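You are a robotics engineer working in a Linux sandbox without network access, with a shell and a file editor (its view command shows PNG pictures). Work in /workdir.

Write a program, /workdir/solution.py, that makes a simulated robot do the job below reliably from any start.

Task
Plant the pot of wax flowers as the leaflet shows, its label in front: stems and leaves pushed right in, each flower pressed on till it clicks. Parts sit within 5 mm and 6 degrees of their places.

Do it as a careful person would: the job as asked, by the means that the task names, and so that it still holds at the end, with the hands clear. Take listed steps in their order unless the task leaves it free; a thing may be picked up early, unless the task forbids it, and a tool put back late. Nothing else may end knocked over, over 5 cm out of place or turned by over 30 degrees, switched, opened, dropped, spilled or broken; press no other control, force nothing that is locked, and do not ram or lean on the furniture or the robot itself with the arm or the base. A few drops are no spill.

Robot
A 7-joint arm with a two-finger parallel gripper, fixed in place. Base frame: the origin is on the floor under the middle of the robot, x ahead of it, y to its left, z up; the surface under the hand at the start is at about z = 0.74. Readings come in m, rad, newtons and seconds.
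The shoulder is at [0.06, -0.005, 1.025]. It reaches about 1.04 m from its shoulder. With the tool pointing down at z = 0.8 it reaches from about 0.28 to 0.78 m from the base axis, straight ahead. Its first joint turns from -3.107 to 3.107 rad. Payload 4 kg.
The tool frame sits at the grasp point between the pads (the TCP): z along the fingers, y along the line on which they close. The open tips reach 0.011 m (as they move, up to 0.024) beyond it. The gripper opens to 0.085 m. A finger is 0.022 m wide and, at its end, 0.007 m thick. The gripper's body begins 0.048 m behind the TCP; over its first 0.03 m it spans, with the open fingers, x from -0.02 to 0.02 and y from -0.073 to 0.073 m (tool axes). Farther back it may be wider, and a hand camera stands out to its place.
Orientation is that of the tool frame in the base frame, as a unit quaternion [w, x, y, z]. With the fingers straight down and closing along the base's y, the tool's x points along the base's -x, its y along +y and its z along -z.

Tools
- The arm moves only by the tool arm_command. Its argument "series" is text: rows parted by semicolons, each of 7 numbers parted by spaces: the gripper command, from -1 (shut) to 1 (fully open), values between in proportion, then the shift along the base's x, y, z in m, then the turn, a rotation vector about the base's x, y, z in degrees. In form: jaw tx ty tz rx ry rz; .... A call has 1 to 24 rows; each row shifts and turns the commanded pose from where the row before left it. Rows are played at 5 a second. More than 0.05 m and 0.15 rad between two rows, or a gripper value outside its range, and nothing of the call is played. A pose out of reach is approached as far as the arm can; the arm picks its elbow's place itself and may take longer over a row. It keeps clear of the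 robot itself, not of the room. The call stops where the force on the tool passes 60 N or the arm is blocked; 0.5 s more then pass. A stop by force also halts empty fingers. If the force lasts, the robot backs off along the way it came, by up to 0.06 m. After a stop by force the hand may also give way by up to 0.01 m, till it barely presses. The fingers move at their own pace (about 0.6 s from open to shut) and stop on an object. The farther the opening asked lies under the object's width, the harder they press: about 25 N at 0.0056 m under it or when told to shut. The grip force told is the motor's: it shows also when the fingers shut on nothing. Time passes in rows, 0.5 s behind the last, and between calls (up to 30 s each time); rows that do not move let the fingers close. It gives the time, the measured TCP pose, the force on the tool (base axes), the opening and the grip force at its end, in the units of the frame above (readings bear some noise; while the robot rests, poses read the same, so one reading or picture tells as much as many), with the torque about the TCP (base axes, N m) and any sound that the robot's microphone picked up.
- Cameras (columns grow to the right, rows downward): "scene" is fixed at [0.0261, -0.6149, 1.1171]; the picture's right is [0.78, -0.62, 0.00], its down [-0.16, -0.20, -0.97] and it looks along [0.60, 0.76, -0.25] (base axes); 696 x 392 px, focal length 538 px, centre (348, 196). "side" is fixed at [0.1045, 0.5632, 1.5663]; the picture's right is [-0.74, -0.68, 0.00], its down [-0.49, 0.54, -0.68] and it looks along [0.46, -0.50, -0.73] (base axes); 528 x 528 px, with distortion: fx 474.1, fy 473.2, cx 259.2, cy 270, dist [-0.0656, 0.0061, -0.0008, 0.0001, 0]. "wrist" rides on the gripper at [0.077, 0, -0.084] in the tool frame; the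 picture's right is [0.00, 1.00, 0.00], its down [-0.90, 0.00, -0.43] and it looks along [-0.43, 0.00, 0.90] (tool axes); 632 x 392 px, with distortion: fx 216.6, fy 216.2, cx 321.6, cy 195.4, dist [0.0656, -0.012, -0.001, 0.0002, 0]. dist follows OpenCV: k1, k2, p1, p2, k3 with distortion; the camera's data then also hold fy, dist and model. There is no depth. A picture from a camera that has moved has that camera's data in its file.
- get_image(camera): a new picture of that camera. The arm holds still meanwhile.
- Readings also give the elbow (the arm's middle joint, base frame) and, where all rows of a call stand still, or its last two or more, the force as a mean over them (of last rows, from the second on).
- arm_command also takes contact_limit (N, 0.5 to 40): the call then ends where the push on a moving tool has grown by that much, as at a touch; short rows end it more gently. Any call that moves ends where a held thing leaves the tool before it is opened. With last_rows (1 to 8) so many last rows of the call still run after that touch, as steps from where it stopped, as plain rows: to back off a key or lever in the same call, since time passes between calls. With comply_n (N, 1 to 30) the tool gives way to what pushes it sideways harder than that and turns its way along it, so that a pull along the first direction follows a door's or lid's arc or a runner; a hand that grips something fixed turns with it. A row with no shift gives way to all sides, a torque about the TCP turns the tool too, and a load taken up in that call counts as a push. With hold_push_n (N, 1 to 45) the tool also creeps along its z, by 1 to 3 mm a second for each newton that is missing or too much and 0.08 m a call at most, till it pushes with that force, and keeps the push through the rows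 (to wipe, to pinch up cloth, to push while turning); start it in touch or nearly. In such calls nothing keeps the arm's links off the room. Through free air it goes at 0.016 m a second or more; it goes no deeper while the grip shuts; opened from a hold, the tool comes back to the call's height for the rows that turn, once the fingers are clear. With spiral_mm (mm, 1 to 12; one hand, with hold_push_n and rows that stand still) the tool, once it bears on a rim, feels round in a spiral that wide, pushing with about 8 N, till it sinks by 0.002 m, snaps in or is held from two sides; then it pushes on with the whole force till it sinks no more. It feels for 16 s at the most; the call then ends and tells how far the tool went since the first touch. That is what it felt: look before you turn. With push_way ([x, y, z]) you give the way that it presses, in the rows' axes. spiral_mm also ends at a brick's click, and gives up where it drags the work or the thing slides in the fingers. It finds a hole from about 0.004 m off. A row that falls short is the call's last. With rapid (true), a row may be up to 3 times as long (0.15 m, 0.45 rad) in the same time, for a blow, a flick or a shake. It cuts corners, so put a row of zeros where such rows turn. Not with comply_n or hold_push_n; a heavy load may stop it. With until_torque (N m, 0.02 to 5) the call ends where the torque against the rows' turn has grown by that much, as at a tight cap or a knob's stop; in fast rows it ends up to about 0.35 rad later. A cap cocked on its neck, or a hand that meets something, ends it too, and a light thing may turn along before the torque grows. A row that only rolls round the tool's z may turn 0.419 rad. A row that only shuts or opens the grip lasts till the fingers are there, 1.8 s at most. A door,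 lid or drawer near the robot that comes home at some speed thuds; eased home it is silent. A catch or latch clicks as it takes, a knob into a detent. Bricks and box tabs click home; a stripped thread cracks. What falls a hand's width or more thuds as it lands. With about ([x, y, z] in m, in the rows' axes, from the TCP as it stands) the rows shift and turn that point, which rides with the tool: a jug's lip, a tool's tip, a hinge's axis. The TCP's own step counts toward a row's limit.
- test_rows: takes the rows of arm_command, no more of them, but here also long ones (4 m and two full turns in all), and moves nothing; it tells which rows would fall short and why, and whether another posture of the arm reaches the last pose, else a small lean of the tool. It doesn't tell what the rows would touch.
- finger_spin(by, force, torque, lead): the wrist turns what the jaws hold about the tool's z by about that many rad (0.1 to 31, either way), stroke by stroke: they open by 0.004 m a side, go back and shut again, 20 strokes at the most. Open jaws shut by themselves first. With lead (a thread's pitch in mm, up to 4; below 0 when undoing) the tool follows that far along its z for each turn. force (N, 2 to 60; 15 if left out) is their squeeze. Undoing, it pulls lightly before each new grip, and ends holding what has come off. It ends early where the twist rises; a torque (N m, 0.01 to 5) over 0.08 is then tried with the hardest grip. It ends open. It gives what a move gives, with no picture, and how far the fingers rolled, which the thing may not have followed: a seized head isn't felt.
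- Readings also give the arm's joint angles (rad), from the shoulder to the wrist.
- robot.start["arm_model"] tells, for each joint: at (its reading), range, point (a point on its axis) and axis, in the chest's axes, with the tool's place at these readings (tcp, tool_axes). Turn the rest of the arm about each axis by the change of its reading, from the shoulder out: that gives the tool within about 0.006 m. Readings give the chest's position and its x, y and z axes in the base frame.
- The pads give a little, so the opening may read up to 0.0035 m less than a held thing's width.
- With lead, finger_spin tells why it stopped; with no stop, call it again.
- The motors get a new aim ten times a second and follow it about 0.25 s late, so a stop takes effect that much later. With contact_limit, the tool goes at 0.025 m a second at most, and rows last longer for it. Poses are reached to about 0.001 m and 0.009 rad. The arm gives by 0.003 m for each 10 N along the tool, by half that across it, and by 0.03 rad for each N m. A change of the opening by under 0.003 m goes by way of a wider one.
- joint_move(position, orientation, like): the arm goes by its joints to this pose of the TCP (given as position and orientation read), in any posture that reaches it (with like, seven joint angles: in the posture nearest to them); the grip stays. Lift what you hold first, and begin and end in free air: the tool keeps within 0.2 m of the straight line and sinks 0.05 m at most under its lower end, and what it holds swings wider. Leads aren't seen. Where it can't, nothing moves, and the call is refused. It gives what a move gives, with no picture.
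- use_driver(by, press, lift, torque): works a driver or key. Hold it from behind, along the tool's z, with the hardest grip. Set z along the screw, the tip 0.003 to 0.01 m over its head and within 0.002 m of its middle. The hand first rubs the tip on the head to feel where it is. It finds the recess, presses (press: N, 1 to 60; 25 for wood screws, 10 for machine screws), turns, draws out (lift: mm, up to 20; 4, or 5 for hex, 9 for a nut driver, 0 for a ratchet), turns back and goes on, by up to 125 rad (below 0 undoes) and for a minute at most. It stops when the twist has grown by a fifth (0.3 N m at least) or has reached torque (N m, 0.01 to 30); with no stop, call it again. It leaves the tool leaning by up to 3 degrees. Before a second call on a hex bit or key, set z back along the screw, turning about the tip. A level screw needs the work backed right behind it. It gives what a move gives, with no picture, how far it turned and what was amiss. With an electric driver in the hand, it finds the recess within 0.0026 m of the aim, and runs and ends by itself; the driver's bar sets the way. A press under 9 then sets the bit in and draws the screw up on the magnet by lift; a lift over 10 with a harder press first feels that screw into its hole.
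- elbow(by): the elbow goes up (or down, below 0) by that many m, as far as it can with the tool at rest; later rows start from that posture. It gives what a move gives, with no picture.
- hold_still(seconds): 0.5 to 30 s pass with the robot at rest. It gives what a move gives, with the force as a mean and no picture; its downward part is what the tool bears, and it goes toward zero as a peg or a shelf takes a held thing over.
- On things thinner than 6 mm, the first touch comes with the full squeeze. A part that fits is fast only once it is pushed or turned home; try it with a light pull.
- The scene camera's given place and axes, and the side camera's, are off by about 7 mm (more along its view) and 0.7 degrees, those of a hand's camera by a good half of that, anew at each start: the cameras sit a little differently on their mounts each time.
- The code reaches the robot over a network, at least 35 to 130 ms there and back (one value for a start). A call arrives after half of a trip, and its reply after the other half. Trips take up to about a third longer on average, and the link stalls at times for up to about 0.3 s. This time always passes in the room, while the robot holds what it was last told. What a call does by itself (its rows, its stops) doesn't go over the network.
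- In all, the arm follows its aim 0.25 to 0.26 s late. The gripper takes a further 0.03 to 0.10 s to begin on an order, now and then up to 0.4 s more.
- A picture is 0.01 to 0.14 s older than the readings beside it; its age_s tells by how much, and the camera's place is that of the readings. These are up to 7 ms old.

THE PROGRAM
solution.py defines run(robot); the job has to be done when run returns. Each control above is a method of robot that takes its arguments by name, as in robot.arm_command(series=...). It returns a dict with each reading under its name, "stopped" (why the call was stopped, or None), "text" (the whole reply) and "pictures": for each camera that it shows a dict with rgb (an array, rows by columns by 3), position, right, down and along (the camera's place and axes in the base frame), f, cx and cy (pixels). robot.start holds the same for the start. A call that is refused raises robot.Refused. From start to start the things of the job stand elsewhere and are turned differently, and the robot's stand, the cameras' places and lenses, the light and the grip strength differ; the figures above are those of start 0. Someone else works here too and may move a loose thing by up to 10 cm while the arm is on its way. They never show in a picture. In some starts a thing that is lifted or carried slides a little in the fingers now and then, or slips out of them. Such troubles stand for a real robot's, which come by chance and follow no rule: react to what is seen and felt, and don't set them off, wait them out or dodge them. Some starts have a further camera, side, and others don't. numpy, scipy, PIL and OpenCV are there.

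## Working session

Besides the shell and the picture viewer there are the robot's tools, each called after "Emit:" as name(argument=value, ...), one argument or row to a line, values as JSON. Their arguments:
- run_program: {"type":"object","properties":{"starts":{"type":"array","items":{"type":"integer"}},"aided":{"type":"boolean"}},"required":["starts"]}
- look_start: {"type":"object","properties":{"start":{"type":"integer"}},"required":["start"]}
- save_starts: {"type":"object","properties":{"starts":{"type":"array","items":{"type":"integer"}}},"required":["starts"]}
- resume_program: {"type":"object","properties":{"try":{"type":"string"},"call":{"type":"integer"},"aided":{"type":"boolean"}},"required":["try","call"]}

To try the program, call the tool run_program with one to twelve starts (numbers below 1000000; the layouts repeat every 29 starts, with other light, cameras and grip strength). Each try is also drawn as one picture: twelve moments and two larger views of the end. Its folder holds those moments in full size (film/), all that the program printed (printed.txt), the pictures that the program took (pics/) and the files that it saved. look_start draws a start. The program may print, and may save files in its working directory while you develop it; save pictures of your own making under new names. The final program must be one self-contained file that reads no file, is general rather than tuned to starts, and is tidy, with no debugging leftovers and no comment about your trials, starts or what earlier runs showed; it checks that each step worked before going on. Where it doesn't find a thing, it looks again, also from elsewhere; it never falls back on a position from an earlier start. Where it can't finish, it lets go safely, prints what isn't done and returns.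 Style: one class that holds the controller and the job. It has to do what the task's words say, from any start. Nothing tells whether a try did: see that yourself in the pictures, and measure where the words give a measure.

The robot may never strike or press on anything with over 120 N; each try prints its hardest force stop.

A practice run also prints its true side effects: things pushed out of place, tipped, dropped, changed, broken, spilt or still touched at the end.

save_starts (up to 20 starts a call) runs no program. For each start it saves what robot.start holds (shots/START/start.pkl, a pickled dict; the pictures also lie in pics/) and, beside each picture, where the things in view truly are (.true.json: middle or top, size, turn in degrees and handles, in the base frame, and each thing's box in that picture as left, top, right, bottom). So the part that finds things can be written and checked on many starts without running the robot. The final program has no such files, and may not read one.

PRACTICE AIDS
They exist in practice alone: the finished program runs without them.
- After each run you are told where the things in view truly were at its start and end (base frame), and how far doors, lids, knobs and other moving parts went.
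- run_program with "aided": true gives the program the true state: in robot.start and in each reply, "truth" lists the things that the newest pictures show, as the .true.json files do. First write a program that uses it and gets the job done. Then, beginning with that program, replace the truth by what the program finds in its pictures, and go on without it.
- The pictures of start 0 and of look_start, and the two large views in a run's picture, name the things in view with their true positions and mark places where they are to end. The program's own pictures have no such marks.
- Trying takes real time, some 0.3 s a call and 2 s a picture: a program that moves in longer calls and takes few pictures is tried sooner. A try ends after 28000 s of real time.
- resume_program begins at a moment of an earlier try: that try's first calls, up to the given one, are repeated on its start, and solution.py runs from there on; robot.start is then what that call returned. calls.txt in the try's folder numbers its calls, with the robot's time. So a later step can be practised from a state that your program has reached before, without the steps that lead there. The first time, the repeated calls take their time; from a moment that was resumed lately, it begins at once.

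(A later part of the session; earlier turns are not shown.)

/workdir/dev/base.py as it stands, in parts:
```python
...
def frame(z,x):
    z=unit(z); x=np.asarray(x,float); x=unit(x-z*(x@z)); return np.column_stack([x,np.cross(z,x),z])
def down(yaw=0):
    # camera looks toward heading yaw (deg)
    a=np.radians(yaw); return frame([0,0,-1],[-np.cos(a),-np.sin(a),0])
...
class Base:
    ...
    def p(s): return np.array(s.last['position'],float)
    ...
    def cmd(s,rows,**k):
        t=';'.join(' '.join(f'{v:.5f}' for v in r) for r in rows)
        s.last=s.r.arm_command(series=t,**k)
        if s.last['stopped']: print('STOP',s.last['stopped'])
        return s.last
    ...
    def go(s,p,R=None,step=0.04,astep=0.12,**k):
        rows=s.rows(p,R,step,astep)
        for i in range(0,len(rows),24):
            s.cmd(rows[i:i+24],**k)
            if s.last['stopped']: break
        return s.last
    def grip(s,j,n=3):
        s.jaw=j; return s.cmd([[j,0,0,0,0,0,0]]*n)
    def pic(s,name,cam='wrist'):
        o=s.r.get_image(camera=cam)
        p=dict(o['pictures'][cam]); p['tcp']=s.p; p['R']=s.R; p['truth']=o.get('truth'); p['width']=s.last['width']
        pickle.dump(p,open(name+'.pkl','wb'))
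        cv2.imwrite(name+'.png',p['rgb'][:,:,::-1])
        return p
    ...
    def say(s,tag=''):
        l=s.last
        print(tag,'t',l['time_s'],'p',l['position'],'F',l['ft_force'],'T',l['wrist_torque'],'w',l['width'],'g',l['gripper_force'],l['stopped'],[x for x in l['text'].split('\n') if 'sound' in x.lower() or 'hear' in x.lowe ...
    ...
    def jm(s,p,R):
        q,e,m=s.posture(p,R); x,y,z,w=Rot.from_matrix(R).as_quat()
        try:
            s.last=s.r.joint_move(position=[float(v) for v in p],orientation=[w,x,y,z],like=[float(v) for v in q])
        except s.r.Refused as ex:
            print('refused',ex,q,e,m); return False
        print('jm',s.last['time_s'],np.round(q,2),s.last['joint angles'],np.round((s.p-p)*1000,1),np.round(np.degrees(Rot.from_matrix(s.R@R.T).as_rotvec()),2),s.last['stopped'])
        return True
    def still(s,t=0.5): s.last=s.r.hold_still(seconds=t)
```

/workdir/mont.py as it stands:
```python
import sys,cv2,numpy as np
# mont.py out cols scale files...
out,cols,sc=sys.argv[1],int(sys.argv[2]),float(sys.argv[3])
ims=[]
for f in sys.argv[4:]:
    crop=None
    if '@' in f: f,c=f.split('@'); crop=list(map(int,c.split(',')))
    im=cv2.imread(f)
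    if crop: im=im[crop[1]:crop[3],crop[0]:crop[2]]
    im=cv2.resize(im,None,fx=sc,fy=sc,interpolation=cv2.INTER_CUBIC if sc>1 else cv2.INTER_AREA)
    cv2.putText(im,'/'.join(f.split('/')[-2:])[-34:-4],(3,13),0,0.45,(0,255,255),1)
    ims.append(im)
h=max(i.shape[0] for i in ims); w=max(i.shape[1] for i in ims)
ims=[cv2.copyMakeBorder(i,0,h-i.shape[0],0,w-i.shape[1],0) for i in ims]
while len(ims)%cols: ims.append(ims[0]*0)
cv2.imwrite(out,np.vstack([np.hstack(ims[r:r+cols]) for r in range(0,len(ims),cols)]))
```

Emit:
run_program(
  starts=[0],
)

```text
start 0: the program ran to its end; ended at 23 s after 13 calls; force stops 0; side effects: none; picture: runs/008_start0/film.png
truly, at the start (base frame, m): clay flower pot middle [0.576, 0.153, 0.777], turned -96.0 degrees; short stem middle [0.621, 0.352, 0.789], turned -95.0 degrees; short stem middle [0.617, 0.303, 0.789], turned -95.0 degrees; medium stem middle [0.679, 0.372, 0.806], turned -95.0 degrees; medium stem middle [0.675, 0.322, 0.806], turned -95.0 degrees; long stem middle [0.686, 0.422, 0.824], turned -95.0 degrees; leaf pick middle [0.654, -0.102, 0.745], turned 61.0 degrees; leaf pick middle [0.505, 0.278, 0.745], turned -61.0 degrees; pink peony head middle [0.689, -0.192, 0.755], turned -148.0 degrees; blue blossom head middle [0.462, -0.034, 0.752], turned -27.0 degrees; orange succulent head middle [0.608, -0.008, 0.755], turned -24.0 degrees; white daisy head middle [0.584, -0.197, 0.75], turned 113.0 degrees; red rose head middle [0.452, 0.059, 0.759], turned -106.0 degrees; dried moss pack middle [0.86, -0.33, 0.785], turned -95.0 degrees
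truly, at the end (base frame, m): clay flower pot middle [0.525, 0.14, 0.777], turned -38.0 degrees; short stem middle [0.621, 0.352, 0.789], turned -95.0 degrees; short stem middle [0.617, 0.303, 0.789], turned -95.0 degrees; medium stem middle [0.679, 0.372, 0.806], turned -95.0 degrees; medium stem middle [0.675, 0.322, 0.806], turned -95.0 degrees; long stem middle [0.686, 0.422, 0.824], turned -95.0 degrees; leaf pick middle [0.654, -0.102, 0.745], turned 61.0 degrees; leaf pick middle [0.505, 0.278, 0.745], turned -61.0 degrees; pink peony head middle [0.689, -0.192, 0.755], turned -148.0 degrees; blue blossom head middle [0.462, -0.034, 0.752], turned -27.0 degrees; orange succulent head middle [0.608, -0.008, 0.755], turned -24.0 degrees; white daisy head middle [0.584, -0.197, 0.75], turned 113.0 degrees; red rose head middle [0.452, 0.059, 0.759], turned -106.0 degrees; stem holder middle [0.649, 0.35, 0.756], turned -95.0 degrees; flower pot leaflet middle [0.869, 0.11, 0.873], turned -90.0 degrees
jm 2.4 [ 0.29  0.64 -0.    1.36  0.    1.14 -1.96] [0.307, 0.642, 0.028, 1.363, -0.014, 1.136, -1.957] [-0.5  0.5 -0.2] [-0.25 -0.07 -0.16] None
STOP stopped in row 11: the force on the tool changed by as much as was asked; the commanded pose now lies on the row's line, as far along as the tool got
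touch t 7.1 p [0.5765, 0.1541, 0.8286] F [0.2, -0.4, 1.1] T [0.01, 0.03, 0.0] w 0.0512 g 0.3 stopped in row 11: the force on the tool changed by as much as was asked; the commanded pose now lies on the row's line, as far along as the tool got []
turn t 9.7 p [0.5771, 0.1559, 0.8285] F [-1.0, 2.6, 8.3] T [-0.01, -0.09, -0.19] w 0.0514 g 0.6 None []
turn t 12.3 p [0.5759, 0.1556, 0.8286] F [-3.3, 0.9, 9.1] T [-0.01, 0.05, -0.21] w 0.0514 g 1.0 None []
turn t 14.9 p [0.5778, 0.1543, 0.8285] F [-0.6, 0.2, 8.8] T [-0.01, 0.12, -0.11] w 0.0519 g 1.7 None []
turn t 17.5 p [0.5785, 0.1567, 0.8283] F [1.2, 3.9, 9.0] T [0.04, 0.08, -0.24] w 0.0519 g 3.0 None []
time_s: 17.5
position: [0.5785, 0.1567, 0.8283]
orientation: [-0.001, 0.979, 0.204, 0.004]
ft_force: [1.2, 3.9, 9.0]
wrist_torque: [0.04, 0.08, -0.24]
width: 0.0519
gripper_force: 3.0
joint angles: [0.026, 0.82, -0.471, 1.452, 0.417, 0.962, -0.197]
elbow: [0.3671, 0.0033, 1.3139]
joints allow a turn about the tool's z of: [3.84, -3.665]
chest position: [-0.0001, -0.0001, 1.0247]
chest axes: [[1.0, 0.0, 0.0001], [0.0, 1.0, 0.0], [-0.0001, 0.0, 1.0]]
pull t 21.1 p [0.5091, 0.1543, 0.8283] F [2.7, 0.1, 7.9] T [-0.08, 0.04, 0.01] w 0.0515 g 1.5 None []
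```

```bash
cd /workdir; cat >> dev/base.py <<'E'
    def fine(s,p,R):
        s.go(p,R)
        for i in range(2):
            if np.linalg.norm(s.p-p)>0.0005: s.go(p,R)
    def snd(s): return [l for l in s.last['text'].split('\n') if l.split(':')[0] not in ('time_s','position','orientation','ft_force','wrist_torque','width','gripper_force','joint angles','elbow','chest position','chest axes') and not l.startswith('joints allow')]
POT=np.array([0.5757,0.1539,0.812]); RP=Rot.from_euler('z',-96,degrees=True).as_matrix()
def socket(az,r,tilt):
    a=np.radians(az); t=np.radians(tilt); d=RP@[np.cos(a),np.sin(a),0]
    return POT+r*d,d*np.sin(t)+np.array([0,0,np.cos(t)]),d
E
cat > dev/e5.py <<'E'
def run(robot):
    s=Base(robot)
    R=down(90); st=np.array([0.617,0.303,0.832])
    s.jaw=-0.2
    s.jm(st+[0,-0.05,.09],R); s.go(st+[0,-0.05,.03],R); s.still(); s.pic('a0')
    s.fine(st+[0,0,.05],R); s.fine(st+[0,0,0.0],R); s.still(); s.pic('a1'); s.grip(-1,1); s.say('grip'); s.pic('a2'); off=st-s.p; print('off',s.R.T@off); off=s.R.T@off
    s.go(st+[0,0,.05],R,step=0.01); s.say('lift'); s.go(st+[0,0,.15],R); s.still(); s.pic('a3')
    m,a,d=socket(-135,0.028,14); R=frame(-a,d)
    s.jm(m+a*(0.086+0.05),R); s.fine(m+a*(0.086+0.005),R); s.still(); s.pic('a4'); s.pic('a4s','side')
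    def rep(t): print(t,s.last['time_s'],'pos',np.round(R.T@(s.p-m)*1000,1),'F',np.round(R.T@s.last['ft_force'],1),'T',np.round(R.T@s.last['wrist_torque'],2),s.last['width'],s.snd())
    rep('pre')
    for i in range(22):
        s.cmd([[-1,*(-a*0.002),0,0,0]]+[[-1,0,0,0,0,0,0]]*2); rep(i)
        if np.array(s.last['ft_force'])@a>25: break
    s.pic('a5'); s.cmd([[-1,*(a*0.003),0,0,0]]); s.grip(-0.4,1); rep('open'); s.pic('a6'); s.go(s.p+a*0.05); s.still(); s.pic('a7'); s.pic('a7s','side')
    R=down(90); h=np.array([0.462,-0.034,0.74]); s.jaw=1
    s.jm(h+[0,0,.2],R); s.go(h+[0,0,.07],R); s.still(); s.pic('b0'); s.grip(0.5,1); s.fine(h+[0,0,.026],R); s.still(); s.pic('b1')
    for w in (0.048,0.045,0.042,0.039,0.036):
        s.grip(w/0.0425-1,1); s.say(w)
    s.pic('b2'); s.go(h+[0,0,.2],R); s.say('up'); s.pic('b3')
E
cat dev/kin.py dev/base.py dev/e5.py > solution.py
```

```text
(no output)
```

Emit:
run_program(
  starts=[0,29],
)

```text
start 0: the program ran to its end; ended at 89 s after 73 calls; force stops 0; side effects: posy blossom is still touched; picture: runs/009_start0/film.png
truly, at the start (base frame, m): clay flower pot middle [0.576, 0.153, 0.777], turned -96.0 degrees; short stem middle [0.621, 0.352, 0.789], turned -95.0 degrees; short stem middle [0.617, 0.303, 0.789], turned -95.0 degrees; medium stem middle [0.679, 0.372, 0.806], turned -95.0 degrees; medium stem middle [0.675, 0.322, 0.806], turned -95.0 degrees; long stem middle [0.686, 0.422, 0.824], turned -95.0 degrees; leaf pick middle [0.654, -0.102, 0.745], turned 61.0 degrees; leaf pick middle [0.505, 0.278, 0.745], turned -61.0 degrees; pink peony head middle [0.689, -0.192, 0.755], turned -148.0 degrees; blue blossom head middle [0.462, -0.034, 0.752], turned -27.0 degrees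; orange succulent head middle [0.608, -0.008, 0.755], turned -24.0 degrees; white daisy head middle [0.584, -0.197, 0.75], turned 113.0 degrees; red rose head middle [0.452, 0.059, 0.759], turned -106.0 degrees; dried moss pack middle [0.86, -0.33, 0.785], turned -95.0 degrees
truly, at the end (base frame, m): clay flower pot middle [0.576, 0.153, 0.777], turned -96.0 degrees; short stem middle [0.621, 0.352, 0.789], turned -95.0 degrees; short stem middle [0.556, 0.178, 0.824], turned 119.0 degrees; medium stem middle [0.679, 0.372, 0.806], turned -95.0 degrees; medium stem middle [0.675, 0.322, 0.806], turned -95.0 degrees; long stem middle [0.686, 0.422, 0.824], turned -95.0 degrees; leaf pick middle [0.654, -0.102, 0.745], turned 61.0 degrees; leaf pick middle [0.505, 0.278, 0.745], turned -61.0 degrees; pink peony head middle [0.689, -0.192, 0.755], turned -148.0 degrees; blue blossom head middle [0.466, -0.036, 0.927], turned -28.0 degrees; orange succulent head middle [0.608, -0.008, 0.755], turned -24.0 degrees; white daisy head middle [0.584, -0.197, 0.75], turned 113.0 degrees; red rose head middle [0.452, 0.059, 0.759], turned -106.0 degrees; flower pot leaflet middle [0.869, 0.11, 0.873], turned -90.0 degrees
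F [ 1.8 -1.2 -1.7] T [ 0.08  0.13 -0.02] 0.0127 ['mean force: [-1.98, 0.24, -0.09]']
9 46.1 pos [ -0.6   1.1 -72.8] F [ 0.6 -0.9 -0.6] T [ 0.09  0.11 -0.01] 0.0127 ['mean force: [-1.24, 0.89, 0.01]']
10 47.3 pos [  0.    1.3 -69.9] F [ 0.2 -0.5  0.2] T [ 0.03 -0.01 -0.01] 0.0127 ['mean force: [-0.6, -0.24, 0.38]']
11 48.5 pos [ -0.3   1.1 -67.4] F [ 0.5 -0.8  0.1] T [ 0.05  0.   -0.01] 0.0127 ['mean force: [-0.61, -0.12, -0.05]']
12 49.7 pos [ -0.2   1.1 -66.6] F [ 0.2 -0.1  0. ] T [ 0.03 -0.    0.02] 0.0127 ['mean force: [-0.56, -0.1, -0.07]']
13 50.9 pos [ -0.7   0.5 -64. ] F [-0.2  0.9 -0.1] T [-0.04  0.01 -0.03] 0.0127 ['mean force: [-0.07, 0.35, -0.26]']
14 52.1 pos [  0.1   0.7 -61.6] F [-0.4 -0.5  0.1] T [ 0.    0.03 -0.  ] 0.0127 ['mean force: [-0.15, -0.23, -0.13]']
15 53.3 pos [  0.2   0.6 -60.5] F [-0.3 -1.9 -0.2] T [ 0.12 -0.09  0.01] 0.0127 ['mean force: [-0.42, -1.24, 0.04]']
16 54.5 pos [ -0.1   1.  -58.3] F [ 0.4 -2.1 -0.8] T [ 0.1  -0.01 -0.01] 0.0127 ['mean force: [-0.68, -0.99, 0.76]']
17 55.7 pos [  0.2  -0.1 -56.4] F [-0.1 -0.2  0.4] T [-0.01 -0.01  0.01] 0.0127 ['mean force: [0.03, -0.28, -0.14]']
18 56.9 pos [ -0.4  -0.1 -55.8] F [ 0.2  0.1 -3.7] T [-0.01  0.03  0.  ] 0.0127 ['mean force: [-0.73, 1.06, 2.58]']
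19 58.1 pos [ -0.5   0.4 -55.7] F [ 0.1 -1.9 -5.5] T [0.08 0.05 0.  ] 0.0127 ['mean force: [-1.74, 0.87, 5.6]']
20 59.4 pos [ -0.3   1.3 -55.5] F [  0.5  -2.1 -10.7] T [ 0.12 -0.01  0.  ] 0.0127 ['mean force: [-3.07, 0.74, 10.32]']
21 60.6 pos [ -0.4   1.4 -55.5] F [  0.2  -2.9 -13.1] T [ 0.15  0.03 -0.03] 0.0127 ['mean force: [-4.51, 1.17, 12.25]']
open 62.9 pos [ -0.6   1.  -55.4] F [-0.2  0.1 -0.1] T [ 0.   -0.01  0.04] 0.0257 ['mean force: [-0.19, 0.13, 0.28]']
jm 75.0 [-0.09  0.34 -0.01  1.81  0.    0.99 -1.49] [-0.063, 0.337, 0.028, 1.812, -0.007, 0.991, -1.475] [-0.1  0.3  0.3] [-0.24 -0.08  0.08] None
0.048 t 83.7 p [0.4624, -0.0332, 0.7655] F [-0.5, -0.3, 0.7] T [-0.04, -0.03, 0.0] w 0.048 g 0.2 None []
0.045 t 84.5 p [0.4624, -0.0332, 0.7655] F [-1.1, 0.5, -0.9] T [0.01, 0.02, -0.02] w 0.0455 g 0.4 None []
0.042 t 85.7 p [0.4624, -0.0332, 0.7657] F [0.4, 0.7, 0.8] T [0.0, -0.01, 0.01] w 0.0455 g 9.5 None []
0.039 t 86.7 p [0.4624, -0.0332, 0.7657] F [-0.7, 0.0, -0.1] T [-0.01, 0.0, -0.03] w 0.0455 g 18.8 None []
0.036 t 87.6 p [0.4624, -0.0332, 0.7658] F [0.2, 0.4, 0.8] T [0.02, -0.04, 0.0] w 0.0449 g 23.4 None []
up t 89.3 p [0.4645, -0.0359, 0.9412] F [0.1, -0.4, -0.9] T [0.05, -0.01, -0.02] w 0.0449 g 23.5 None []

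start 29: the program ran to its end; ended at 92 s after 71 calls; force stops 0; side effects: posy blossom is still touched; picture: runs/009_start29/film.png
truly, at the start (base frame, m): clay flower pot middle [0.576, 0.153, 0.777], turned -96.0 degrees; short stem middle [0.621, 0.352, 0.789], turned -95.0 degrees; short stem middle [0.617, 0.303, 0.789], turned -95.0 degrees; medium stem middle [0.679, 0.372, 0.806], turned -95.0 degrees; medium stem middle [0.675, 0.322, 0.806], turned -95.0 degrees; long stem middle [0.686, 0.422, 0.824], turned -95.0 degrees; leaf pick middle [0.654, -0.102, 0.745], turned 61.0 degrees; leaf pick middle [0.505, 0.278, 0.745], turned -61.0 degrees; pink peony head middle [0.689, -0.192, 0.755], turned -148.0 degrees; blue blossom head middle [0.462, -0.034, 0.752], turned -27.0 degrees; orange succulent head middle [0.608, -0.008, 0.755], turned -24.0 degrees; white daisy head middle [0.584, -0.197, 0.75], turned 113.0 degrees; red rose head middle [0.452, 0.059, 0.759], turned -106.0 degrees
truly, at the end (base frame, m): clay flower pot middle [0.576, 0.153, 0.777], turned -96.0 degrees; short stem middle [0.621, 0.352, 0.789], turned -95.0 degrees; short stem middle [0.556, 0.178, 0.824], turned 123.0 degrees; medium stem middle [0.679, 0.372, 0.806], turned -95.0 degrees; medium stem middle [0.675, 0.322, 0.806], turned -95.0 degrees; long stem middle [0.686, 0.422, 0.824], turned -95.0 degrees; leaf pick middle [0.654, -0.102, 0.745], turned 61.0 degrees; leaf pick middle [0.505, 0.278, 0.745], turned -61.0 degrees; pink peony head middle [0.689, -0.192, 0.755], turned -148.0 degrees; blue blossom head middle [0.463, -0.032, 0.925], turned -28.0 degrees; orange succulent head middle [0.608, -0.008, 0.755], turned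 -24.0 degrees; white daisy head middle [0.584, -0.197, 0.75], turned 113.0 degrees; red rose head middle [0.452, 0.059, 0.759], turned -106.0 degrees; flower pot leaflet middle [0.869, 0.11, 0.873], turned -90.0 degrees
.5 pos [ -0.1  -0.3 -73.9] F [-0.2 -0.  -0.9] T [-0.01 -0.01  0.01] 0.0127 ['mean force: [0.1, -0.16, 0.13]']
9 45.8 pos [ -0.6   0.5 -71.7] F [0.6 0.7 0.3] T [ 0.02 -0.03  0.03] 0.0127 ['mean force: [-0.12, -0.38, -0.39]']
10 47.0 pos [  0.2   0.3 -69.5] F [0.6 0.7 0.4] T [-0.02 -0.01 -0.01] 0.0127 ['mean force: [0.28, -0.24, 0.4]']
11 48.3 pos [  0.1  -0.3 -67.5] F [-0.2  0.7 -0.4] T [-0.03 -0.02 -0.  ] 0.0127 ['mean force: [0.13, 0.16, -0.29]']
12 49.5 pos [  0.1  -0.2 -65.8] F [-0.6  0.3  0.1] T [ 0.02  0.   -0.01] 0.0127 ['mean force: [0.13, -0.24, -0.32]']
13 50.8 pos [  0.2   0.2 -63.6] F [-0.5 -0.2 -0.4] T [-0.02  0.01 -0.01] 0.0127 ['mean force: [0.74, -0.54, -0.09]']
14 52.1 pos [  0.1  -0.  -61.8] F [-0.4  0.7  0. ] T [-0.02  0.   -0.04] 0.0127 ['mean force: [0.06, -0.64, 0.56]']
15 53.3 pos [  0.3  -0.  -59.7] F [0.1 0.7 0.2] T [-0.   -0.03  0.  ] 0.0127 ['mean force: [0.53, -0.26, 0.25]']
16 54.6 pos [  0.    0.4 -57.2] F [-0.3 -0.2  0.8] T [0.04 0.01 0.02] 0.0127 ['mean force: [-0.04, -0.31, -0.03]']
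17 55.9 pos [ -0.2   0.5 -56.2] F [-0.6  0.  -1.2] T [ 0.06 -0.04 -0.06] 0.0127 ['mean force: [-0.23, -0.05, 0.97]']
18 57.1 pos [ -0.1   0.4 -56.2] F [-0.8 -0.6 -3.6] T [ 0.03 -0.06 -0.03] 0.0127 ['mean force: [-1.16, -0.4, 3.82]']
19 58.4 pos [ -0.    0.3 -56.2] F [-0.2 -1.6 -7.8] T [ 0.09 -0.02  0.01] 0.0127 ['mean force: [-1.66, 0.14, 6.76]']
20 59.7 pos [ -0.1   0.6 -56.1] F [ -0.7  -2.  -10.9] T [ 0.13  0.03 -0.02] 0.0127 ['mean force: [-3.47, 0.4, 10.51]']
21 61.0 pos [ -0.2   0.8 -56. ] F [ -0.3  -2.7 -14.6] T [ 0.15 -0.    0.01] 0.0127 ['mean force: [-4.3, 0.91, 14.0]']
open 63.5 pos [ -0.1   0.8 -56. ] F [0.3 0.3 0.1] T [ 0.02  0.03 -0.02] 0.0255 ['mean force: [-0.23, 0.33, 0.01]']
jm 75.8 [-0.09  0.34 -0.    1.81  0.    0.99 -1.48] [-0.068, 0.339, 0.023, 1.812, -0.005, 0.988, -1.478] [ 0.4  0.2 -0.3] [-0.24 -0.08  0.  ] None
0.048 t 85.1 p [0.4619, -0.0349, 0.766] F [0.1, 0.5, 0.7] T [-0.01, 0.0, -0.03] w 0.0482 g 0.0 None []
0.045 t 86.5 p [0.4619, -0.0349, 0.766] F [0.0, 0.3, 0.0] T [-0.03, 0.01, -0.01] w 0.0453 g 0.0 None []
0.042 t 87.3 p [0.4619, -0.0349, 0.7662] F [-0.5, 0.0, 0.6] T [0.02, -0.02, -0.01] w 0.0453 g 5.8 None []
0.039 t 88.4 p [0.4619, -0.0349, 0.7662] F [-0.8, -0.5, 0.1] T [0.0, 0.03, 0.0] w 0.0453 g 12.9 None []
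0.036 t 89.8 p [0.4619, -0.0349, 0.7663] F [0.0, 0.1, 0.6] T [0.0, -0.05, 0.0] w 0.0453 g 22.8 None []
up t 91.7 p [0.4619, -0.0336, 0.9394] F [1.0, -0.2, 0.2] T [0.02, 0.01, 0.02] w 0.0446 g 22.2 None []
```

```bash
cd /workdir; ls runs; cat runs/009*/printed.txt; ls -l --time-style=full-iso runs/0{09,10}*/{a0,b3}.png
```

```text
003_start6
004_start0
005_start0
006_start0
007_start0
008_start0
009_start0
009_start29
jm 3.2 [ 0.43  0.82  0.    1.01 -0.    1.31 -1.99] [0.428, 0.819, 0.009, 1.012, -0.005, 1.309, -1.993] [ 0.5 -0.8 -0.1] [-0.08 -0.24 -0.16] None
grip t 14.4 p [0.6168, 0.3032, 0.832] F [-1.0, -0.1, 0.8] T [-0.02, 0.0, 0.02] w 0.0127 g 25.2 None []
off [ 2.01125920e-04 -1.98860476e-04  1.69568157e-06]
lift t 16.3 p [0.617, 0.3004, 0.8822] F [1.2, -0.4, -0.5] T [0.01, -0.01, 0.0] w 0.0127 g 24.7 None []
jm 30.0 [0.57 0.55 0.04 1.48 0.25 1.09 1.61] [0.543, 0.55, 0.005, 1.478, 0.269, 1.093, 1.59] [-0.2 -0.4  0.1] [ 0.06 -0.04 -0.21] None
pre 33.7 pos [  0.9   0.6 -91.5] F [0.2 0.3 0.5] T [-0.02 -0.    0.02] 0.0127 ['mean force: [-0.1, 0.04, -0.21]']
0 35.2 pos [  0.2   1.  -89. ] F [-0.6  0.3  0.7] T [ 0.01 -0.02 -0.01] 0.0127 ['mean force: [0.12, -0.07, 0.09]']
1 36.4 pos [  0.8   0.9 -87.3] F [-0.3 -0.5  0.2] T [-0.02 -0.01 -0.02] 0.0127 ['mean force: [-0.06, -0.03, 0.08]']
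2 37.6 pos [  1.4   1.1 -85.4] F [ 0.6 -0.2 -0. ] T [-0.01 -0.01  0.03] 0.0127 ['mean force: [-0.33, -0.3, 0.17]']
3 38.8 pos [  0.8   1.8 -84.2] F [ 0.6 -0.2  1.5] T [0.03 0.06 0.01] 0.0127 ['mean force: [-0.53, 0.05, 0.42]']
4 40.0 pos [  0.4   1.5 -82.1] F [ 0.6 -2.7 -1.3] T [ 0.13  0.03 -0.  ] 0.0127 ['mean force: [-1.65, -0.44, 1.49]']
5 41.2 pos [  0.6   1.1 -80. ] F [-0.4  0.3  0.1] T [ 0.04 -0.01  0.  ] 0.0127 ['mean force: [-0.21, -0.09, -0.01]']
6 42.4 pos [  0.4   1.1 -77.6] F [-0.2 -1.2  0.1] T [ 0.06  0.04 -0.01] 0.0127 ['mean force: [-0.35, -0.22, -0.64]']
7 43.6 pos [ -0.    1.1 -75.3] F [ 0.9 -0.4  0.9] T [0.06 0.02 0.02] 0.0127 ['mean force: [-0.57, 0.09, -0.42]']
8 44.9 pos [ -0.3   1.  -74.5] F [ 1.8 -1.2 -1.7] T [ 0.08  0.13 -0.02] 0.0127 ['mean force: [-1.98, 0.24, -0.09]']
9 46.1 pos [ -0.6   1.1 -72.8] F [ 0.6 -0.9 -0.6] T [ 0.09  0.11 -0.01] 0.0127 ['mean force: [-1.24, 0.89, 0.01]']
10 47.3 pos [  0.    1.3 -69.9] F [ 0.2 -0.5  0.2] T [ 0.03 -0.01 -0.01] 0.0127 ['mean force: [-0.6, -0.24, 0.38]']
11 48.5 pos [ -0.3   1.1 -67.4] F [ 0.5 -0.8  0.1] T [ 0.05  0.   -0.01] 0.0127 ['mean force: [-0.61, -0.12, -0.05]']
12 49.7 pos [ -0.2   1.1 -66.6] F [ 0.2 -0.1  0. ] T [ 0.03 -0.    0.02] 0.0127 ['mean force: [-0.56, -0.1, -0.07]']
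13 50.9 pos [ -0.7   0.5 -64. ] F [-0.2  0.9 -0.1] T [-0.04  0.01 -0.03] 0.0127 ['mean force: [-0.07, 0.35, -0.26]']
14 52.1 pos [  0.1   0.7 -61.6] F [-0.4 -0.5  0.1] T [ 0.    0.03 -0.  ] 0.0127 ['mean force: [-0.15, -0.23, -0.13]']
15 53.3 pos [  0.2   0.6 -60.5] F [-0.3 -1.9 -0.2] T [ 0.12 -0.09  0.01] 0.0127 ['mean force: [-0.42, -1.24, 0.04]']
16 54.5 pos [ -0.1   1.  -58.3] F [ 0.4 -2.1 -0.8] T [ 0.1  -0.01 -0.01] 0.0127 ['mean force: [-0.68, -0.99, 0.76]']
17 55.7 pos [  0.2  -0.1 -56.4] F [-0.1 -0.2  0.4] T [-0.01 -0.01  0.01] 0.0127 ['mean force: [0.03, -0.28, -0.14]']
18 56.9 pos [ -0.4  -0.1 -55.8] F [ 0.2  0.1 -3.7] T [-0.01  0.03  0.  ] 0.0127 ['mean force: [-0.73, 1.06, 2.58]']
19 58.1 pos [ -0.5   0.4 -55.7] F [ 0.1 -1.9 -5.5] T [0.08 0.05 0.  ] 0.0127 ['mean force: [-1.74, 0.87, 5.6]']
20 59.4 pos [ -0.3   1.3 -55.5] F [  0.5  -2.1 -10.7] T [ 0.12 -0.01  0.  ] 0.0127 ['mean force: [-3.07, 0.74, 10.32]']
21 60.6 pos [ -0.4   1.4 -55.5] F [  0.2  -2.9 -13.1] T [ 0.15  0.03 -0.03] 0.0127 ['mean force: [-4.51, 1.17, 12.25]']
open 62.9 pos [ -0.6   1.  -55.4] F [-0.2  0.1 -0.1] T [ 0.   -0.01  0.04] 0.0257 ['mean force: [-0.19, 0.13, 0.28]']
jm 75.0 [-0.09  0.34 -0.01  1.81  0.    0.99 -1.49] [-0.063, 0.337, 0.028, 1.812, -0.007, 0.991, -1.475] [-0.1  0.3  0.3] [-0.24 -0.08  0.08] None
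0.048 t 83.7 p [0.4624, -0.0332, 0.7655] F [-0.5, -0.3, 0.7] T [-0.04, -0.03, 0.0] w 0.048 g 0.2 None []
0.045 t 84.5 p [0.4624, -0.0332, 0.7655] F [-1.1, 0.5, -0.9] T [0.01, 0.02, -0.02] w 0.0455 g 0.4 None []
0.042 t 85.7 p [0.4624, -0.0332, 0.7657] F [0.4, 0.7, 0.8] T [0.0, -0.01, 0.01] w 0.0455 g 9.5 None []
0.039 t 86.7 p [0.4624, -0.0332, 0.7657] F [-0.7, 0.0, -0.1] T [-0.01, 0.0, -0.03] w 0.0455 g 18.8 None []
0.036 t 87.6 p [0.4624, -0.0332, 0.7658] F [0.2, 0.4, 0.8] T [0.02, -0.04, 0.0] w 0.0449 g 23.4 None []
up t 89.3 p [0.4645, -0.0359, 0.9412] F [0.1, -0.4, -0.9] T [0.05, -0.01, -0.02] w 0.0449 g 23.5 None []
jm 3.1 [ 0.43  0.82  0.    1.01 -0.    1.31 -1.99] [0.424, 0.82, 0.0, 1.011, -0.002, 1.312, -1.995] [-0.5 -0.2 -0.6] [-0.08  0.08 -0.08] None
grip t 13.2 p [0.617, 0.3032, 0.8323] F [0.8, 0.8, 0.1] T [-0.02, -0.02, 0.01] w 0.0127 g 23.8 None []
off [ 2.00423927e-04 -1.42242531e-07  2.99716915e-04]
lift t 15.1 p [0.6169, 0.3022, 0.8818] F [0.0, -0.7, -0.8] T [0.02, 0.01, -0.01] w 0.0127 g 23.4 None []
jm 29.0 [0.57 0.55 0.04 1.48 0.25 1.09 1.61] [0.539, 0.552, 0.0, 1.477, 0.274, 1.094, 1.587] [ 0.2 -0.   0.4] [-0.05  0.02 -0.07] None
pre 32.9 pos [  0.6   0.2 -91.8] F [-0.3  0.7  0.4] T [ 0.01 -0.   -0.  ] 0.0127 ['mean force: [0.1, 0.15, -0.18]']
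0 34.4 pos [  0.4   0.9 -89.4] F [-0.6 -0.2 -0.2] T [ 0.01 -0.04  0.01] 0.0127 ['mean force: [0.26, -0.25, 0.1]']
1 35.7 pos [  0.9   1.  -87.3] F [-0.5 -0.4  0.5] T [ 0.01 -0.02  0.01] 0.0127 ['mean force: [0.04, -0.03, -0.27]']
2 37.0 pos [  0.7  -0.1 -85.2] F [-0.3 -0.1  0.5] T [-0.02  0.   -0.03] 0.0127 ['mean force: [0.09, -0.11, -0.43]']
3 38.2 pos [  0.2   0.5 -83.6] F [ 0.2 -0.5 -0.3] T [ 0.05 -0.05 -0.  ] 0.0127 ['mean force: [0.26, -0.18, 0.59]']
4 39.5 pos [  0.1   0.3 -80.8] F [-1.2 -0.1 -1.4] T [ 0.03 -0.1   0.  ] 0.0127 ['mean force: [-0.03, -1.24, 2.06]']
5 40.8 pos [  0.2   0.3 -79.4] F [-1.  -0.5 -0.2] T [-0.   -0.09 -0.01] 0.0127 ['mean force: [0.52, -0.63, 0.85]']
6 42.0 pos [  0.6   0.2 -77.2] F [-0.3 -0.7  0.4] T [-0.   -0.06 -0.02] 0.0127 ['mean force: [0.53, -0.9, 0.28]']
7 43.3 pos [ -0.1   0.6 -76.1] F [ 0.8 -1.2  0.3] T [0.04 0.03 0.02] 0.0127 ['mean force: [-0.3, -0.33, 0.13]']
8 44.5 pos [ -0.1  -0.3 -73.9] F [-0.2 -0.  -0.9] T [-0.01 -0.01  0.01] 0.0127 ['mean force: [0.1, -0.16, 0.13]']
9 45.8 pos [ -0.6   0.5 -71.7] F [0.6 0.7 0.3] T [ 0.02 -0.03  0.03] 0.0127 ['mean force: [-0.12, -0.38, -0.39]']
10 47.0 pos [  0.2   0.3 -69.5] F [0.6 0.7 0.4] T [-0.02 -0.01 -0.01] 0.0127 ['mean force: [0.28, -0.24, 0.4]']
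11 48.3 pos [  0.1  -0.3 -67.5] F [-0.2  0.7 -0.4] T [-0.03 -0.02 -0.  ] 0.0127 ['mean force: [0.13, 0.16, -0.29]']
12 49.5 pos [  0.1  -0.2 -65.8] F [-0.6  0.3  0.1] T [ 0.02  0.   -0.01] 0.0127 ['mean force: [0.13, -0.24, -0.32]']
13 50.8 pos [  0.2   0.2 -63.6] F [-0.5 -0.2 -0.4] T [-0.02  0.01 -0.01] 0.0127 ['mean force: [0.74, -0.54, -0.09]']
14 52.1 pos [  0.1  -0.  -61.8] F [-0.4  0.7  0. ] T [-0.02  0.   -0.04] 0.0127 ['mean force: [0.06, -0.64, 0.56]']
15 53.3 pos [  0.3  -0.  -59.7] F [0.1 0.7 0.2] T [-0.   -0.03  0.  ] 0.0127 ['mean force: [0.53, -0.26, 0.25]']
16 54.6 pos [  0.    0.4 -57.2] F [-0.3 -0.2  0.8] T [0.04 0.01 0.02] 0.0127 ['mean force: [-0.04, -0.31, -0.03]']
17 55.9 pos [ -0.2   0.5 -56.2] F [-0.6  0.  -1.2] T [ 0.06 -0.04 -0.06] 0.0127 ['mean force: [-0.23, -0.05, 0.97]']
18 57.1 pos [ -0.1   0.4 -56.2] F [-0.8 -0.6 -3.6] T [ 0.03 -0.06 -0.03] 0.0127 ['mean force: [-1.16, -0.4, 3.82]']
19 58.4 pos [ -0.    0.3 -56.2] F [-0.2 -1.6 -7.8] T [ 0.09 -0.02  0.01] 0.0127 ['mean force: [-1.66, 0.14, 6.76]']
20 59.7 pos [ -0.1   0.6 -56.1] F [ -0.7  -2.  -10.9] T [ 0.13  0.03 -0.02] 0.0127 ['mean force: [-3.47, 0.4, 10.51]']
21 61.0 pos [ -0.2   0.8 -56. ] F [ -0.3  -2.7 -14.6] T [ 0.15 -0.    0.01] 0.0127 ['mean force: [-4.3, 0.91, 14.0]']
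open 63.5 pos [ -0.1   0.8 -56. ] F [0.3 0.3 0.1] T [ 0.02  0.03 -0.02] 0.0255 ['mean force: [-0.23, 0.33, 0.01]']
jm 75.8 [-0.09  0.34 -0.    1.81  0.    0.99 -1.48] [-0.068, 0.339, 0.023, 1.812, -0.005, 0.988, -1.478] [ 0.4  0.2 -0.3] [-0.24 -0.08  0.  ] None
0.048 t 85.1 p [0.4619, -0.0349, 0.766] F [0.1, 0.5, 0.7] T [-0.01, 0.0, -0.03] w 0.0482 g 0.0 None []
0.045 t 86.5 p [0.4619, -0.0349, 0.766] F [0.0, 0.3, 0.0] T [-0.03, 0.01, -0.01] w 0.0453 g 0.0 None []
0.042 t 87.3 p [0.4619, -0.0349, 0.7662] F [-0.5, 0.0, 0.6] T [0.02, -0.02, -0.01] w 0.0453 g 5.8 None []
0.039 t 88.4 p [0.4619, -0.0349, 0.7662] F [-0.8, -0.5, 0.1] T [0.0, 0.03, 0.0] w 0.0453 g 12.9 None []
0.036 t 89.8 p [0.4619, -0.0349, 0.7663] F [0.0, 0.1, 0.6] T [0.0, -0.05, 0.0] w 0.0453 g 22.8 None []
up t 91.7 p [0.4619, -0.0336, 0.9394] F [1.0, -0.2, 0.2] T [0.02, 0.01, 0.02] w 0.0446 g 22.2 None []
-rw-r--r-- 1 agent agent 308762 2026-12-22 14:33:43.323694187 +0000 runs/009_start0/a0.png
-rw-r--r-- 1 agent agent 303142 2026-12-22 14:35:20.387698281 +0000 runs/009_start0/b3.png
-rw-r--r-- 1 agent agent 305999 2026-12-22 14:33:45.343694272 +0000 runs/009_start29/a0.png
-rw-r--r-- 1 agent agent 301724 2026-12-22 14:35:23.839698427 +0000 runs/009_start29/b3.pngls: cannot access 'runs/010*/a0.png': No such file or directory
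ls: cannot access 'runs/010*/b3.png': No such file or directory
```

```bash
cd /workdir; r=runs/009_start0; python3 mont.py pics/a.png 4 2.3 $r/{a0,a1,a2,a3,a4,a7,b0,b3}.png@210,100,430,370; tail -1 $r/calls.txt
```

```text
73 89.4 s get_image
```

View /workdir/pics/a.png

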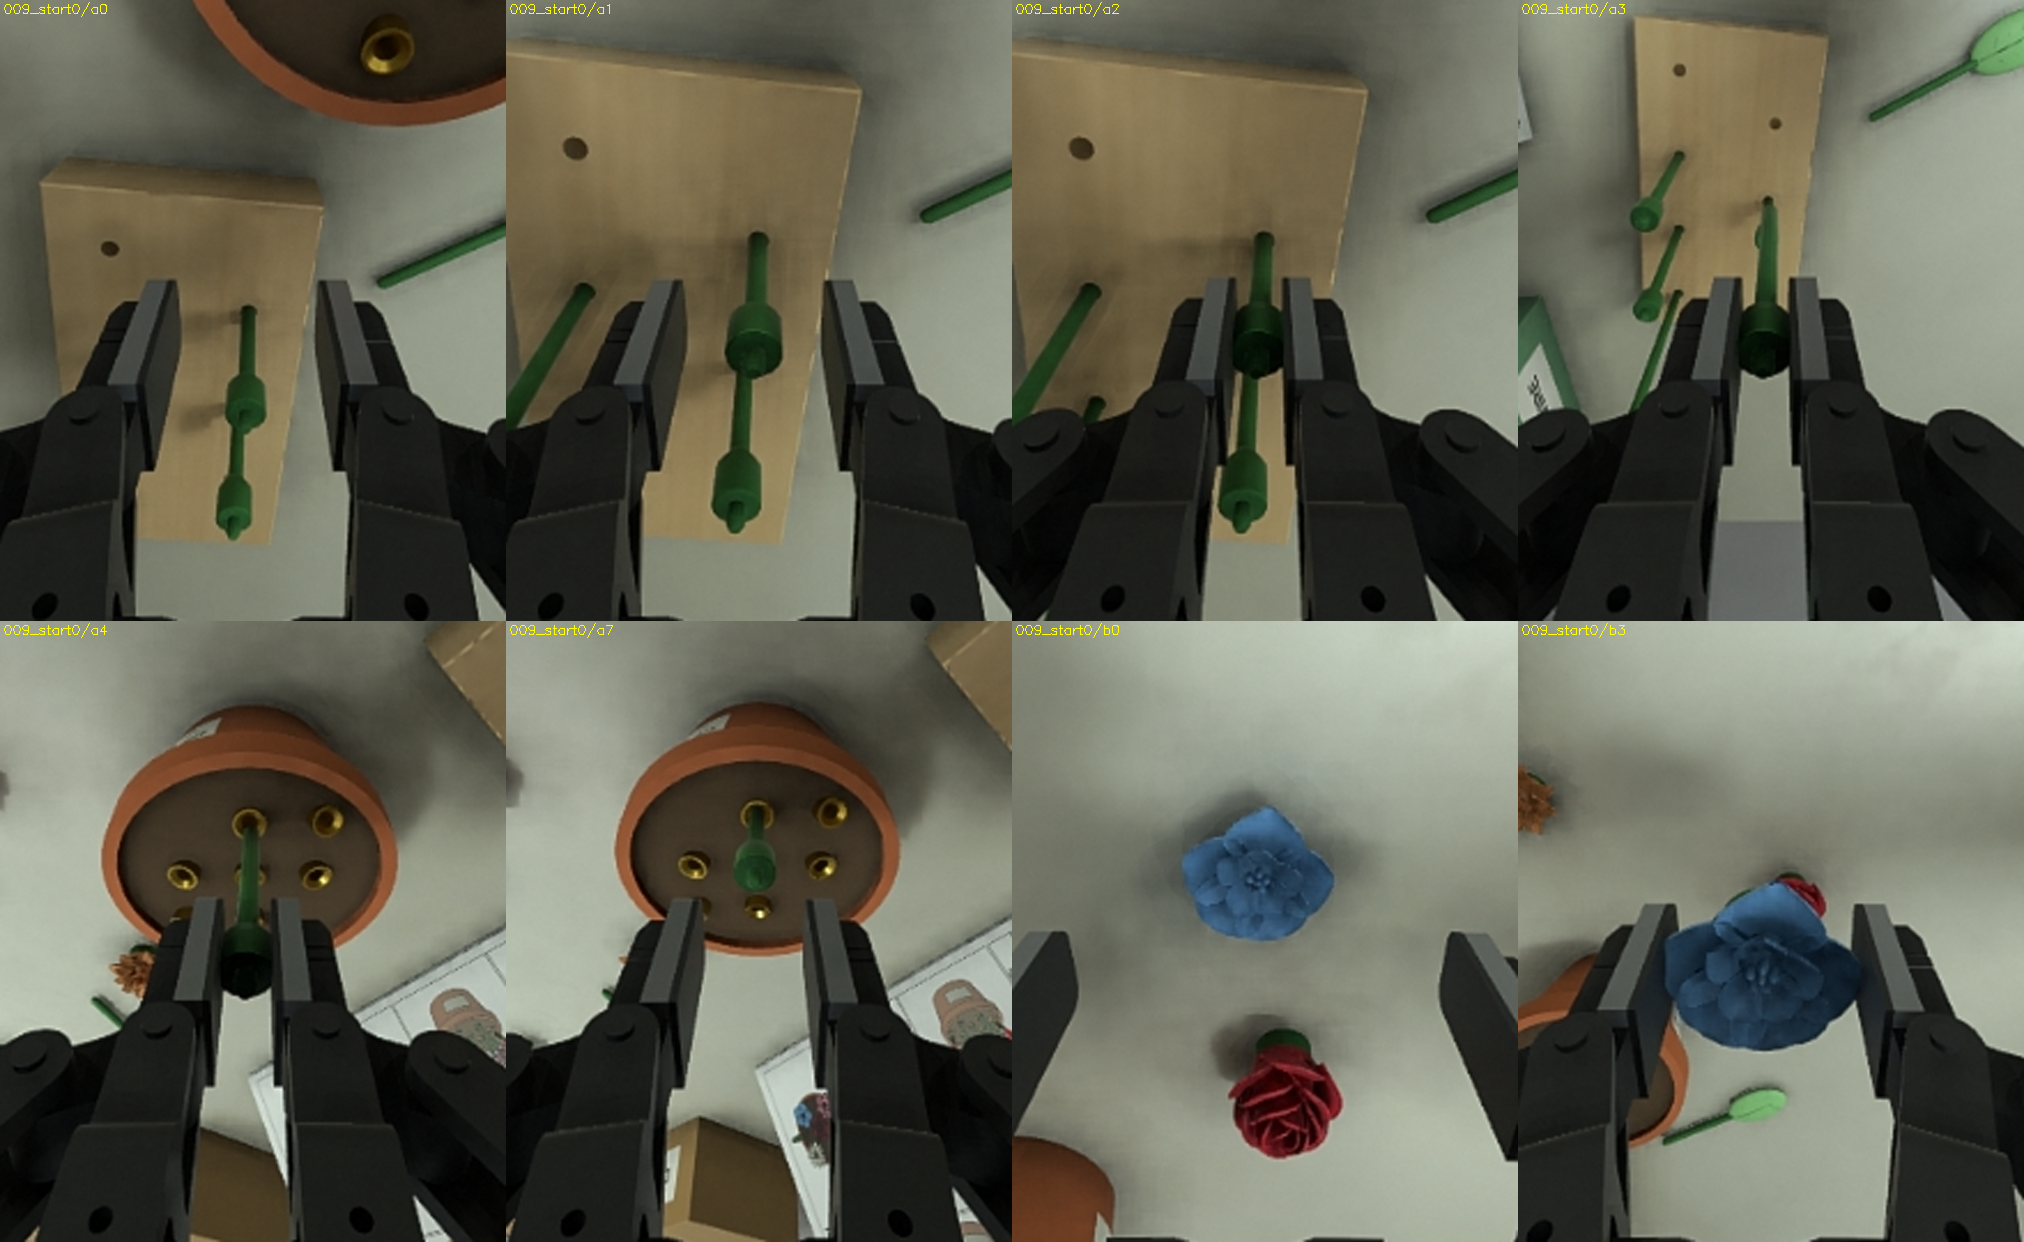

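```bash
cd /workdir; cat >> dev/base.py <<'E'
import builtins
_log=open('log.txt','w')
def print(*a):
    builtins.print(*a,file=_log,flush=True)
E
cat > dev/e6.py <<'E'
def run(robot):
    s=Base(robot); s.jaw=0.036/0.0425-1
    m,a,d=socket(-135,0.028,14); R=frame(-a,d); top=m+a*0.056
    def rep(t): print(t,s.last['time_s'],'pos',np.round(R.T@(s.p-top)*1000,1),'F',np.round(R.T@s.last['ft_force'],1),'T',np.round(R.T@s.last['wrist_torque'],2),s.last['width'],s.snd()[1:])
    s.jm(top+a*(0.0257+0.08),R); s.fine(top+a*(0.0257+0.03),R); s.pic('c0'); s.fine(top+a*(0.0257+0.003),R); s.pic('c1'); rep('pre')
    for i in range(16):
        s.cmd([[s.jaw,*(-a*0.0015),0,0,0]]+[[s.jaw,0,0,0,0,0,0]]*2); rep(i)
        if np.array(s.last['ft_force'])@a>25: break
    s.pic('c2')
    for i in range(6):
        s.cmd([[s.jaw,*(a*0.003),0,0,0]]+[[s.jaw,0,0,0,0,0,0]]*2); rep('up')
    s.grip(0.4,1); rep('open'); s.go(s.p+a*0.05); s.still(); s.pic('c3'); s.pic('c3s','scene')
    # other heads: widths at several headings
    for n,c in dict(red=(0.452,0.059),orange=(0.608,-0.008),white=(0.584,-0.197),pink=(0.689,-0.192)).items():
        h=np.array([*c,0.74]); s.go(s.p+[0,0,0.95-s.p[2]]); s.jaw=0.5
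        if n=='red': s.jm(h+[0,0,.2],down(170))
        else: s.go(h+[0,0,.2],down(170))
        for hd in (170,195,220):
            s.fine(h+[0,0,.026],down(hd)); s.grip(-1,1); print(n,hd,s.last['width'],s.last['gripper_force'],s.last['ft_force'],s.snd()[1:]); s.grip(0.5,1)
        s.pic(n)
    s.go(s.p+[0,0,0.1])
E
cat dev/kin.py dev/base.py dev/e6.py > solution.py
```

```text
(no output)
```

Emit:
resume_program(
  try="009_start0",
  call=73,
)

```text
start 0: the program ran to its end; ended at 228 s after 110 calls; force stops 0; side effects: none; picture: runs/010_start0/film.png
truly, at the start (base frame, m): clay flower pot middle [0.576, 0.153, 0.777], turned -96.0 degrees; short stem middle [0.621, 0.352, 0.789], turned -95.0 degrees; short stem middle [0.617, 0.303, 0.789], turned -95.0 degrees; medium stem middle [0.679, 0.372, 0.806], turned -95.0 degrees; medium stem middle [0.675, 0.322, 0.806], turned -95.0 degrees; long stem middle [0.686, 0.422, 0.824], turned -95.0 degrees; leaf pick middle [0.654, -0.102, 0.745], turned 61.0 degrees; leaf pick middle [0.505, 0.278, 0.745], turned -61.0 degrees; pink peony head middle [0.689, -0.192, 0.755], turned -148.0 degrees; blue blossom head middle [0.462, -0.034, 0.752], turned -27.0 degrees; orange succulent head middle [0.608, -0.008, 0.755], turned -24.0 degrees; white daisy head middle [0.584, -0.197, 0.75], turned 113.0 degrees; red rose head middle [0.452, 0.059, 0.759], turned -106.0 degrees; dried moss pack middle [0.86, -0.33, 0.785], turned -95.0 degrees
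truly, at the end (base frame, m): clay flower pot middle [0.574, 0.153, 0.777], turned -95.0 degrees; short stem middle [0.621, 0.352, 0.789], turned -95.0 degrees; short stem middle [0.554, 0.177, 0.824], turned 112.0 degrees; medium stem middle [0.679, 0.372, 0.806], turned -95.0 degrees; medium stem middle [0.675, 0.322, 0.806], turned -95.0 degrees; long stem middle [0.686, 0.422, 0.824], turned -95.0 degrees; leaf pick middle [0.654, -0.102, 0.745], turned 61.0 degrees; leaf pick middle [0.505, 0.278, 0.745], turned -61.0 degrees; pink peony head middle [0.689, -0.192, 0.755], turned -148.0 degrees; blue blossom head middle [0.544, 0.187, 0.871], turned -177.0 degrees; orange succulent head middle [0.607, -0.008, 0.755], turned -26.0 degrees; white daisy head middle [0.584, -0.196, 0.75], turned 113.0 degrees; red rose head middle [0.453, 0.06, 0.759], turned -107.0 degrees; dried moss pack middle [0.86, -0.33, 0.785], turned -95.0 degrees; flower pot leaflet middle [0.869, 0.11, 0.873], turned -90.0 degrees
```

```bash
cd /workdir; cat runs/010*/log.txt
```

```text
jm 99.2 [0.58 0.52 0.04 1.44 0.24 1.16 1.61] [0.574, 0.524, 0.038, 1.436, 0.239, 1.159, 1.613] [-0.3  0.   0.5] [ 0.16  0.16 -0.22] None
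pre 104.3 pos [  1.    0.4 -28. ] F [-0.1  0.6 -0.2] T [-0.01 -0.01  0.01] 0.0446 []
0 105.6 pos [  0.9   0.2 -27.2] F [ 0.4 -0.3 -0.3] T [-0.02 -0.03  0.01] 0.0446 []
1 106.8 pos [  1.1   0.3 -25.8] F [ 0.1 -0.4 -0.4] T [0.02 0.03 0.01] 0.0446 []
2 108.1 pos [  0.9   0.7 -23.5] F [-0.2  0.  -0.2] T [ 0.01 -0.03 -0.01] 0.0446 []
3 109.3 pos [  0.9   0.9 -22.7] F [ 0.7  0.3 -0.1] T [ 0.01  0.01 -0.  ] 0.0446 []
4 110.5 pos [  1.1  -0.  -21.5] F [0.2 1.3 0.4] T [ 0.02 -0.01  0.04] 0.0446 []
5 111.7 pos [  0.5   0.8 -19.8] F [-0.1  1.4 -0.9] T [-0.13 -0.04  0.01] 0.0446 ['heard: snap']
6 112.9 pos [  0.6   0.5 -19.7] F [-0.5  1.3 -2.8] T [-0.13 -0.05  0.01] 0.0446 []
7 114.1 pos [  0.4   0.4 -19.5] F [ 0.1  2.1 -6.5] T [-0.15 -0.01  0.02] 0.0446 []
8 115.3 pos [  0.4   0.3 -19.4] F [ 0.4  1.8 -8.4] T [-0.19 -0.04  0.01] 0.0446 []
9 116.5 pos [  0.6   0.5 -19.4] F [  0.5   1.1 -11.3] T [-0.1   0.02  0.04] 0.0446 []
10 117.7 pos [  1.2   0.9 -19.1] F [  0.4   0.9 -13.1] T [-0.1  -0.03 -0.01] 0.0446 []
11 118.9 pos [  2.    1.8 -19. ] F [  0.    1.6 -15.8] T [-0.13 -0.03  0.02] 0.0446 []
12 120.2 pos [  2.3   2.3 -18.9] F [ -0.    0.6 -16.9] T [-0.07 -0.02  0.02] 0.0446 []
13 121.3 pos [  2.1   2.7 -17.8] F [  1.    1.8 -18.6] T [-0.13  0.03  0.01] 0.0446 []
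14 122.6 pos [  1.9   3.  -16.4] F [  0.3   0.7 -17.4] T [-0.06  0.05  0.02] 0.0446 []
15 123.8 pos [  1.4   3.4 -14.9] F [  1.1   1.2 -16.7] T [-0.09  0.03 -0.01] 0.0439 []
up 125.1 pos [  1.2   2.5 -14.6] F [  0.7   1.9 -12.3] T [-0.14  0.01 -0.04] 0.0439 []
up 126.3 pos [  1.6   2.3 -14.6] F [-0.5  3.6 -7.2] T [-0.23 -0.06 -0.02] 0.0439 []
up 127.5 pos [  1.4   2.2 -14.8] F [ 0.2  3.  -4.1] T [-0.3   0.   -0.03] 0.0439 []
up 128.7 pos [  1.3   1.1 -15.6] F [-1.1  2.7  0.7] T [-0.26 -0.03 -0.02] 0.0439 []
up 129.9 pos [  1.8   0.6 -17.9] F [-0.7  2.1  0.3] T [-0.24 -0.08 -0.04] 0.0439 []
up 131.2 pos [  1.8   0.8 -20.8] F [-0.5  1.9  1.4] T [-0.22 -0.09 -0.02] 0.0439 []
open 132.2 pos [  2.5  -0.3 -21.4] F [0.5 0.1 0.4] T [ 0.02 -0.01  0.01] 0.0594 []
jm 141.7 [ 0.14  0.33 -0.01  1.83  0.    0.98 -0.32] [0.143, 0.326, -0.007, 1.831, 0.005, 0.984, -0.325] [0.3 0.2 0.3] [-0.12 -0.1   0.24] None
red 170 0.0407 25.3 [0.1, 0.3, -0.4] []
red 195 0.0411 24.9 [0.4, 0.0, -0.6] []
red 220 0.0406 24.2 [0.6, 1.0, 0.2] []
orange 170 0.0438 24.6 [0.7, 0.4, 0.7] []
orange 195 0.0439 24.4 [-1.2, 0.1, 0.1] []
orange 220 0.0438 24.8 [-0.4, -0.8, 0.4] []
white 170 0.0448 25.0 [0.6, -0.4, 1.9] []
white 195 0.046 24.8 [-0.3, -0.5, 0.3] []
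white 220 0.046 24.6 [-0.4, -0.6, 0.9] []
pink 170 0.0463 24.6 [0.3, 0.5, 0.0] []
pink 195 0.0435 24.6 [0.3, 1.3, 0.1] []
pink 220 0.0446 25.4 [-0.1, 0.0, -0.1] []
```

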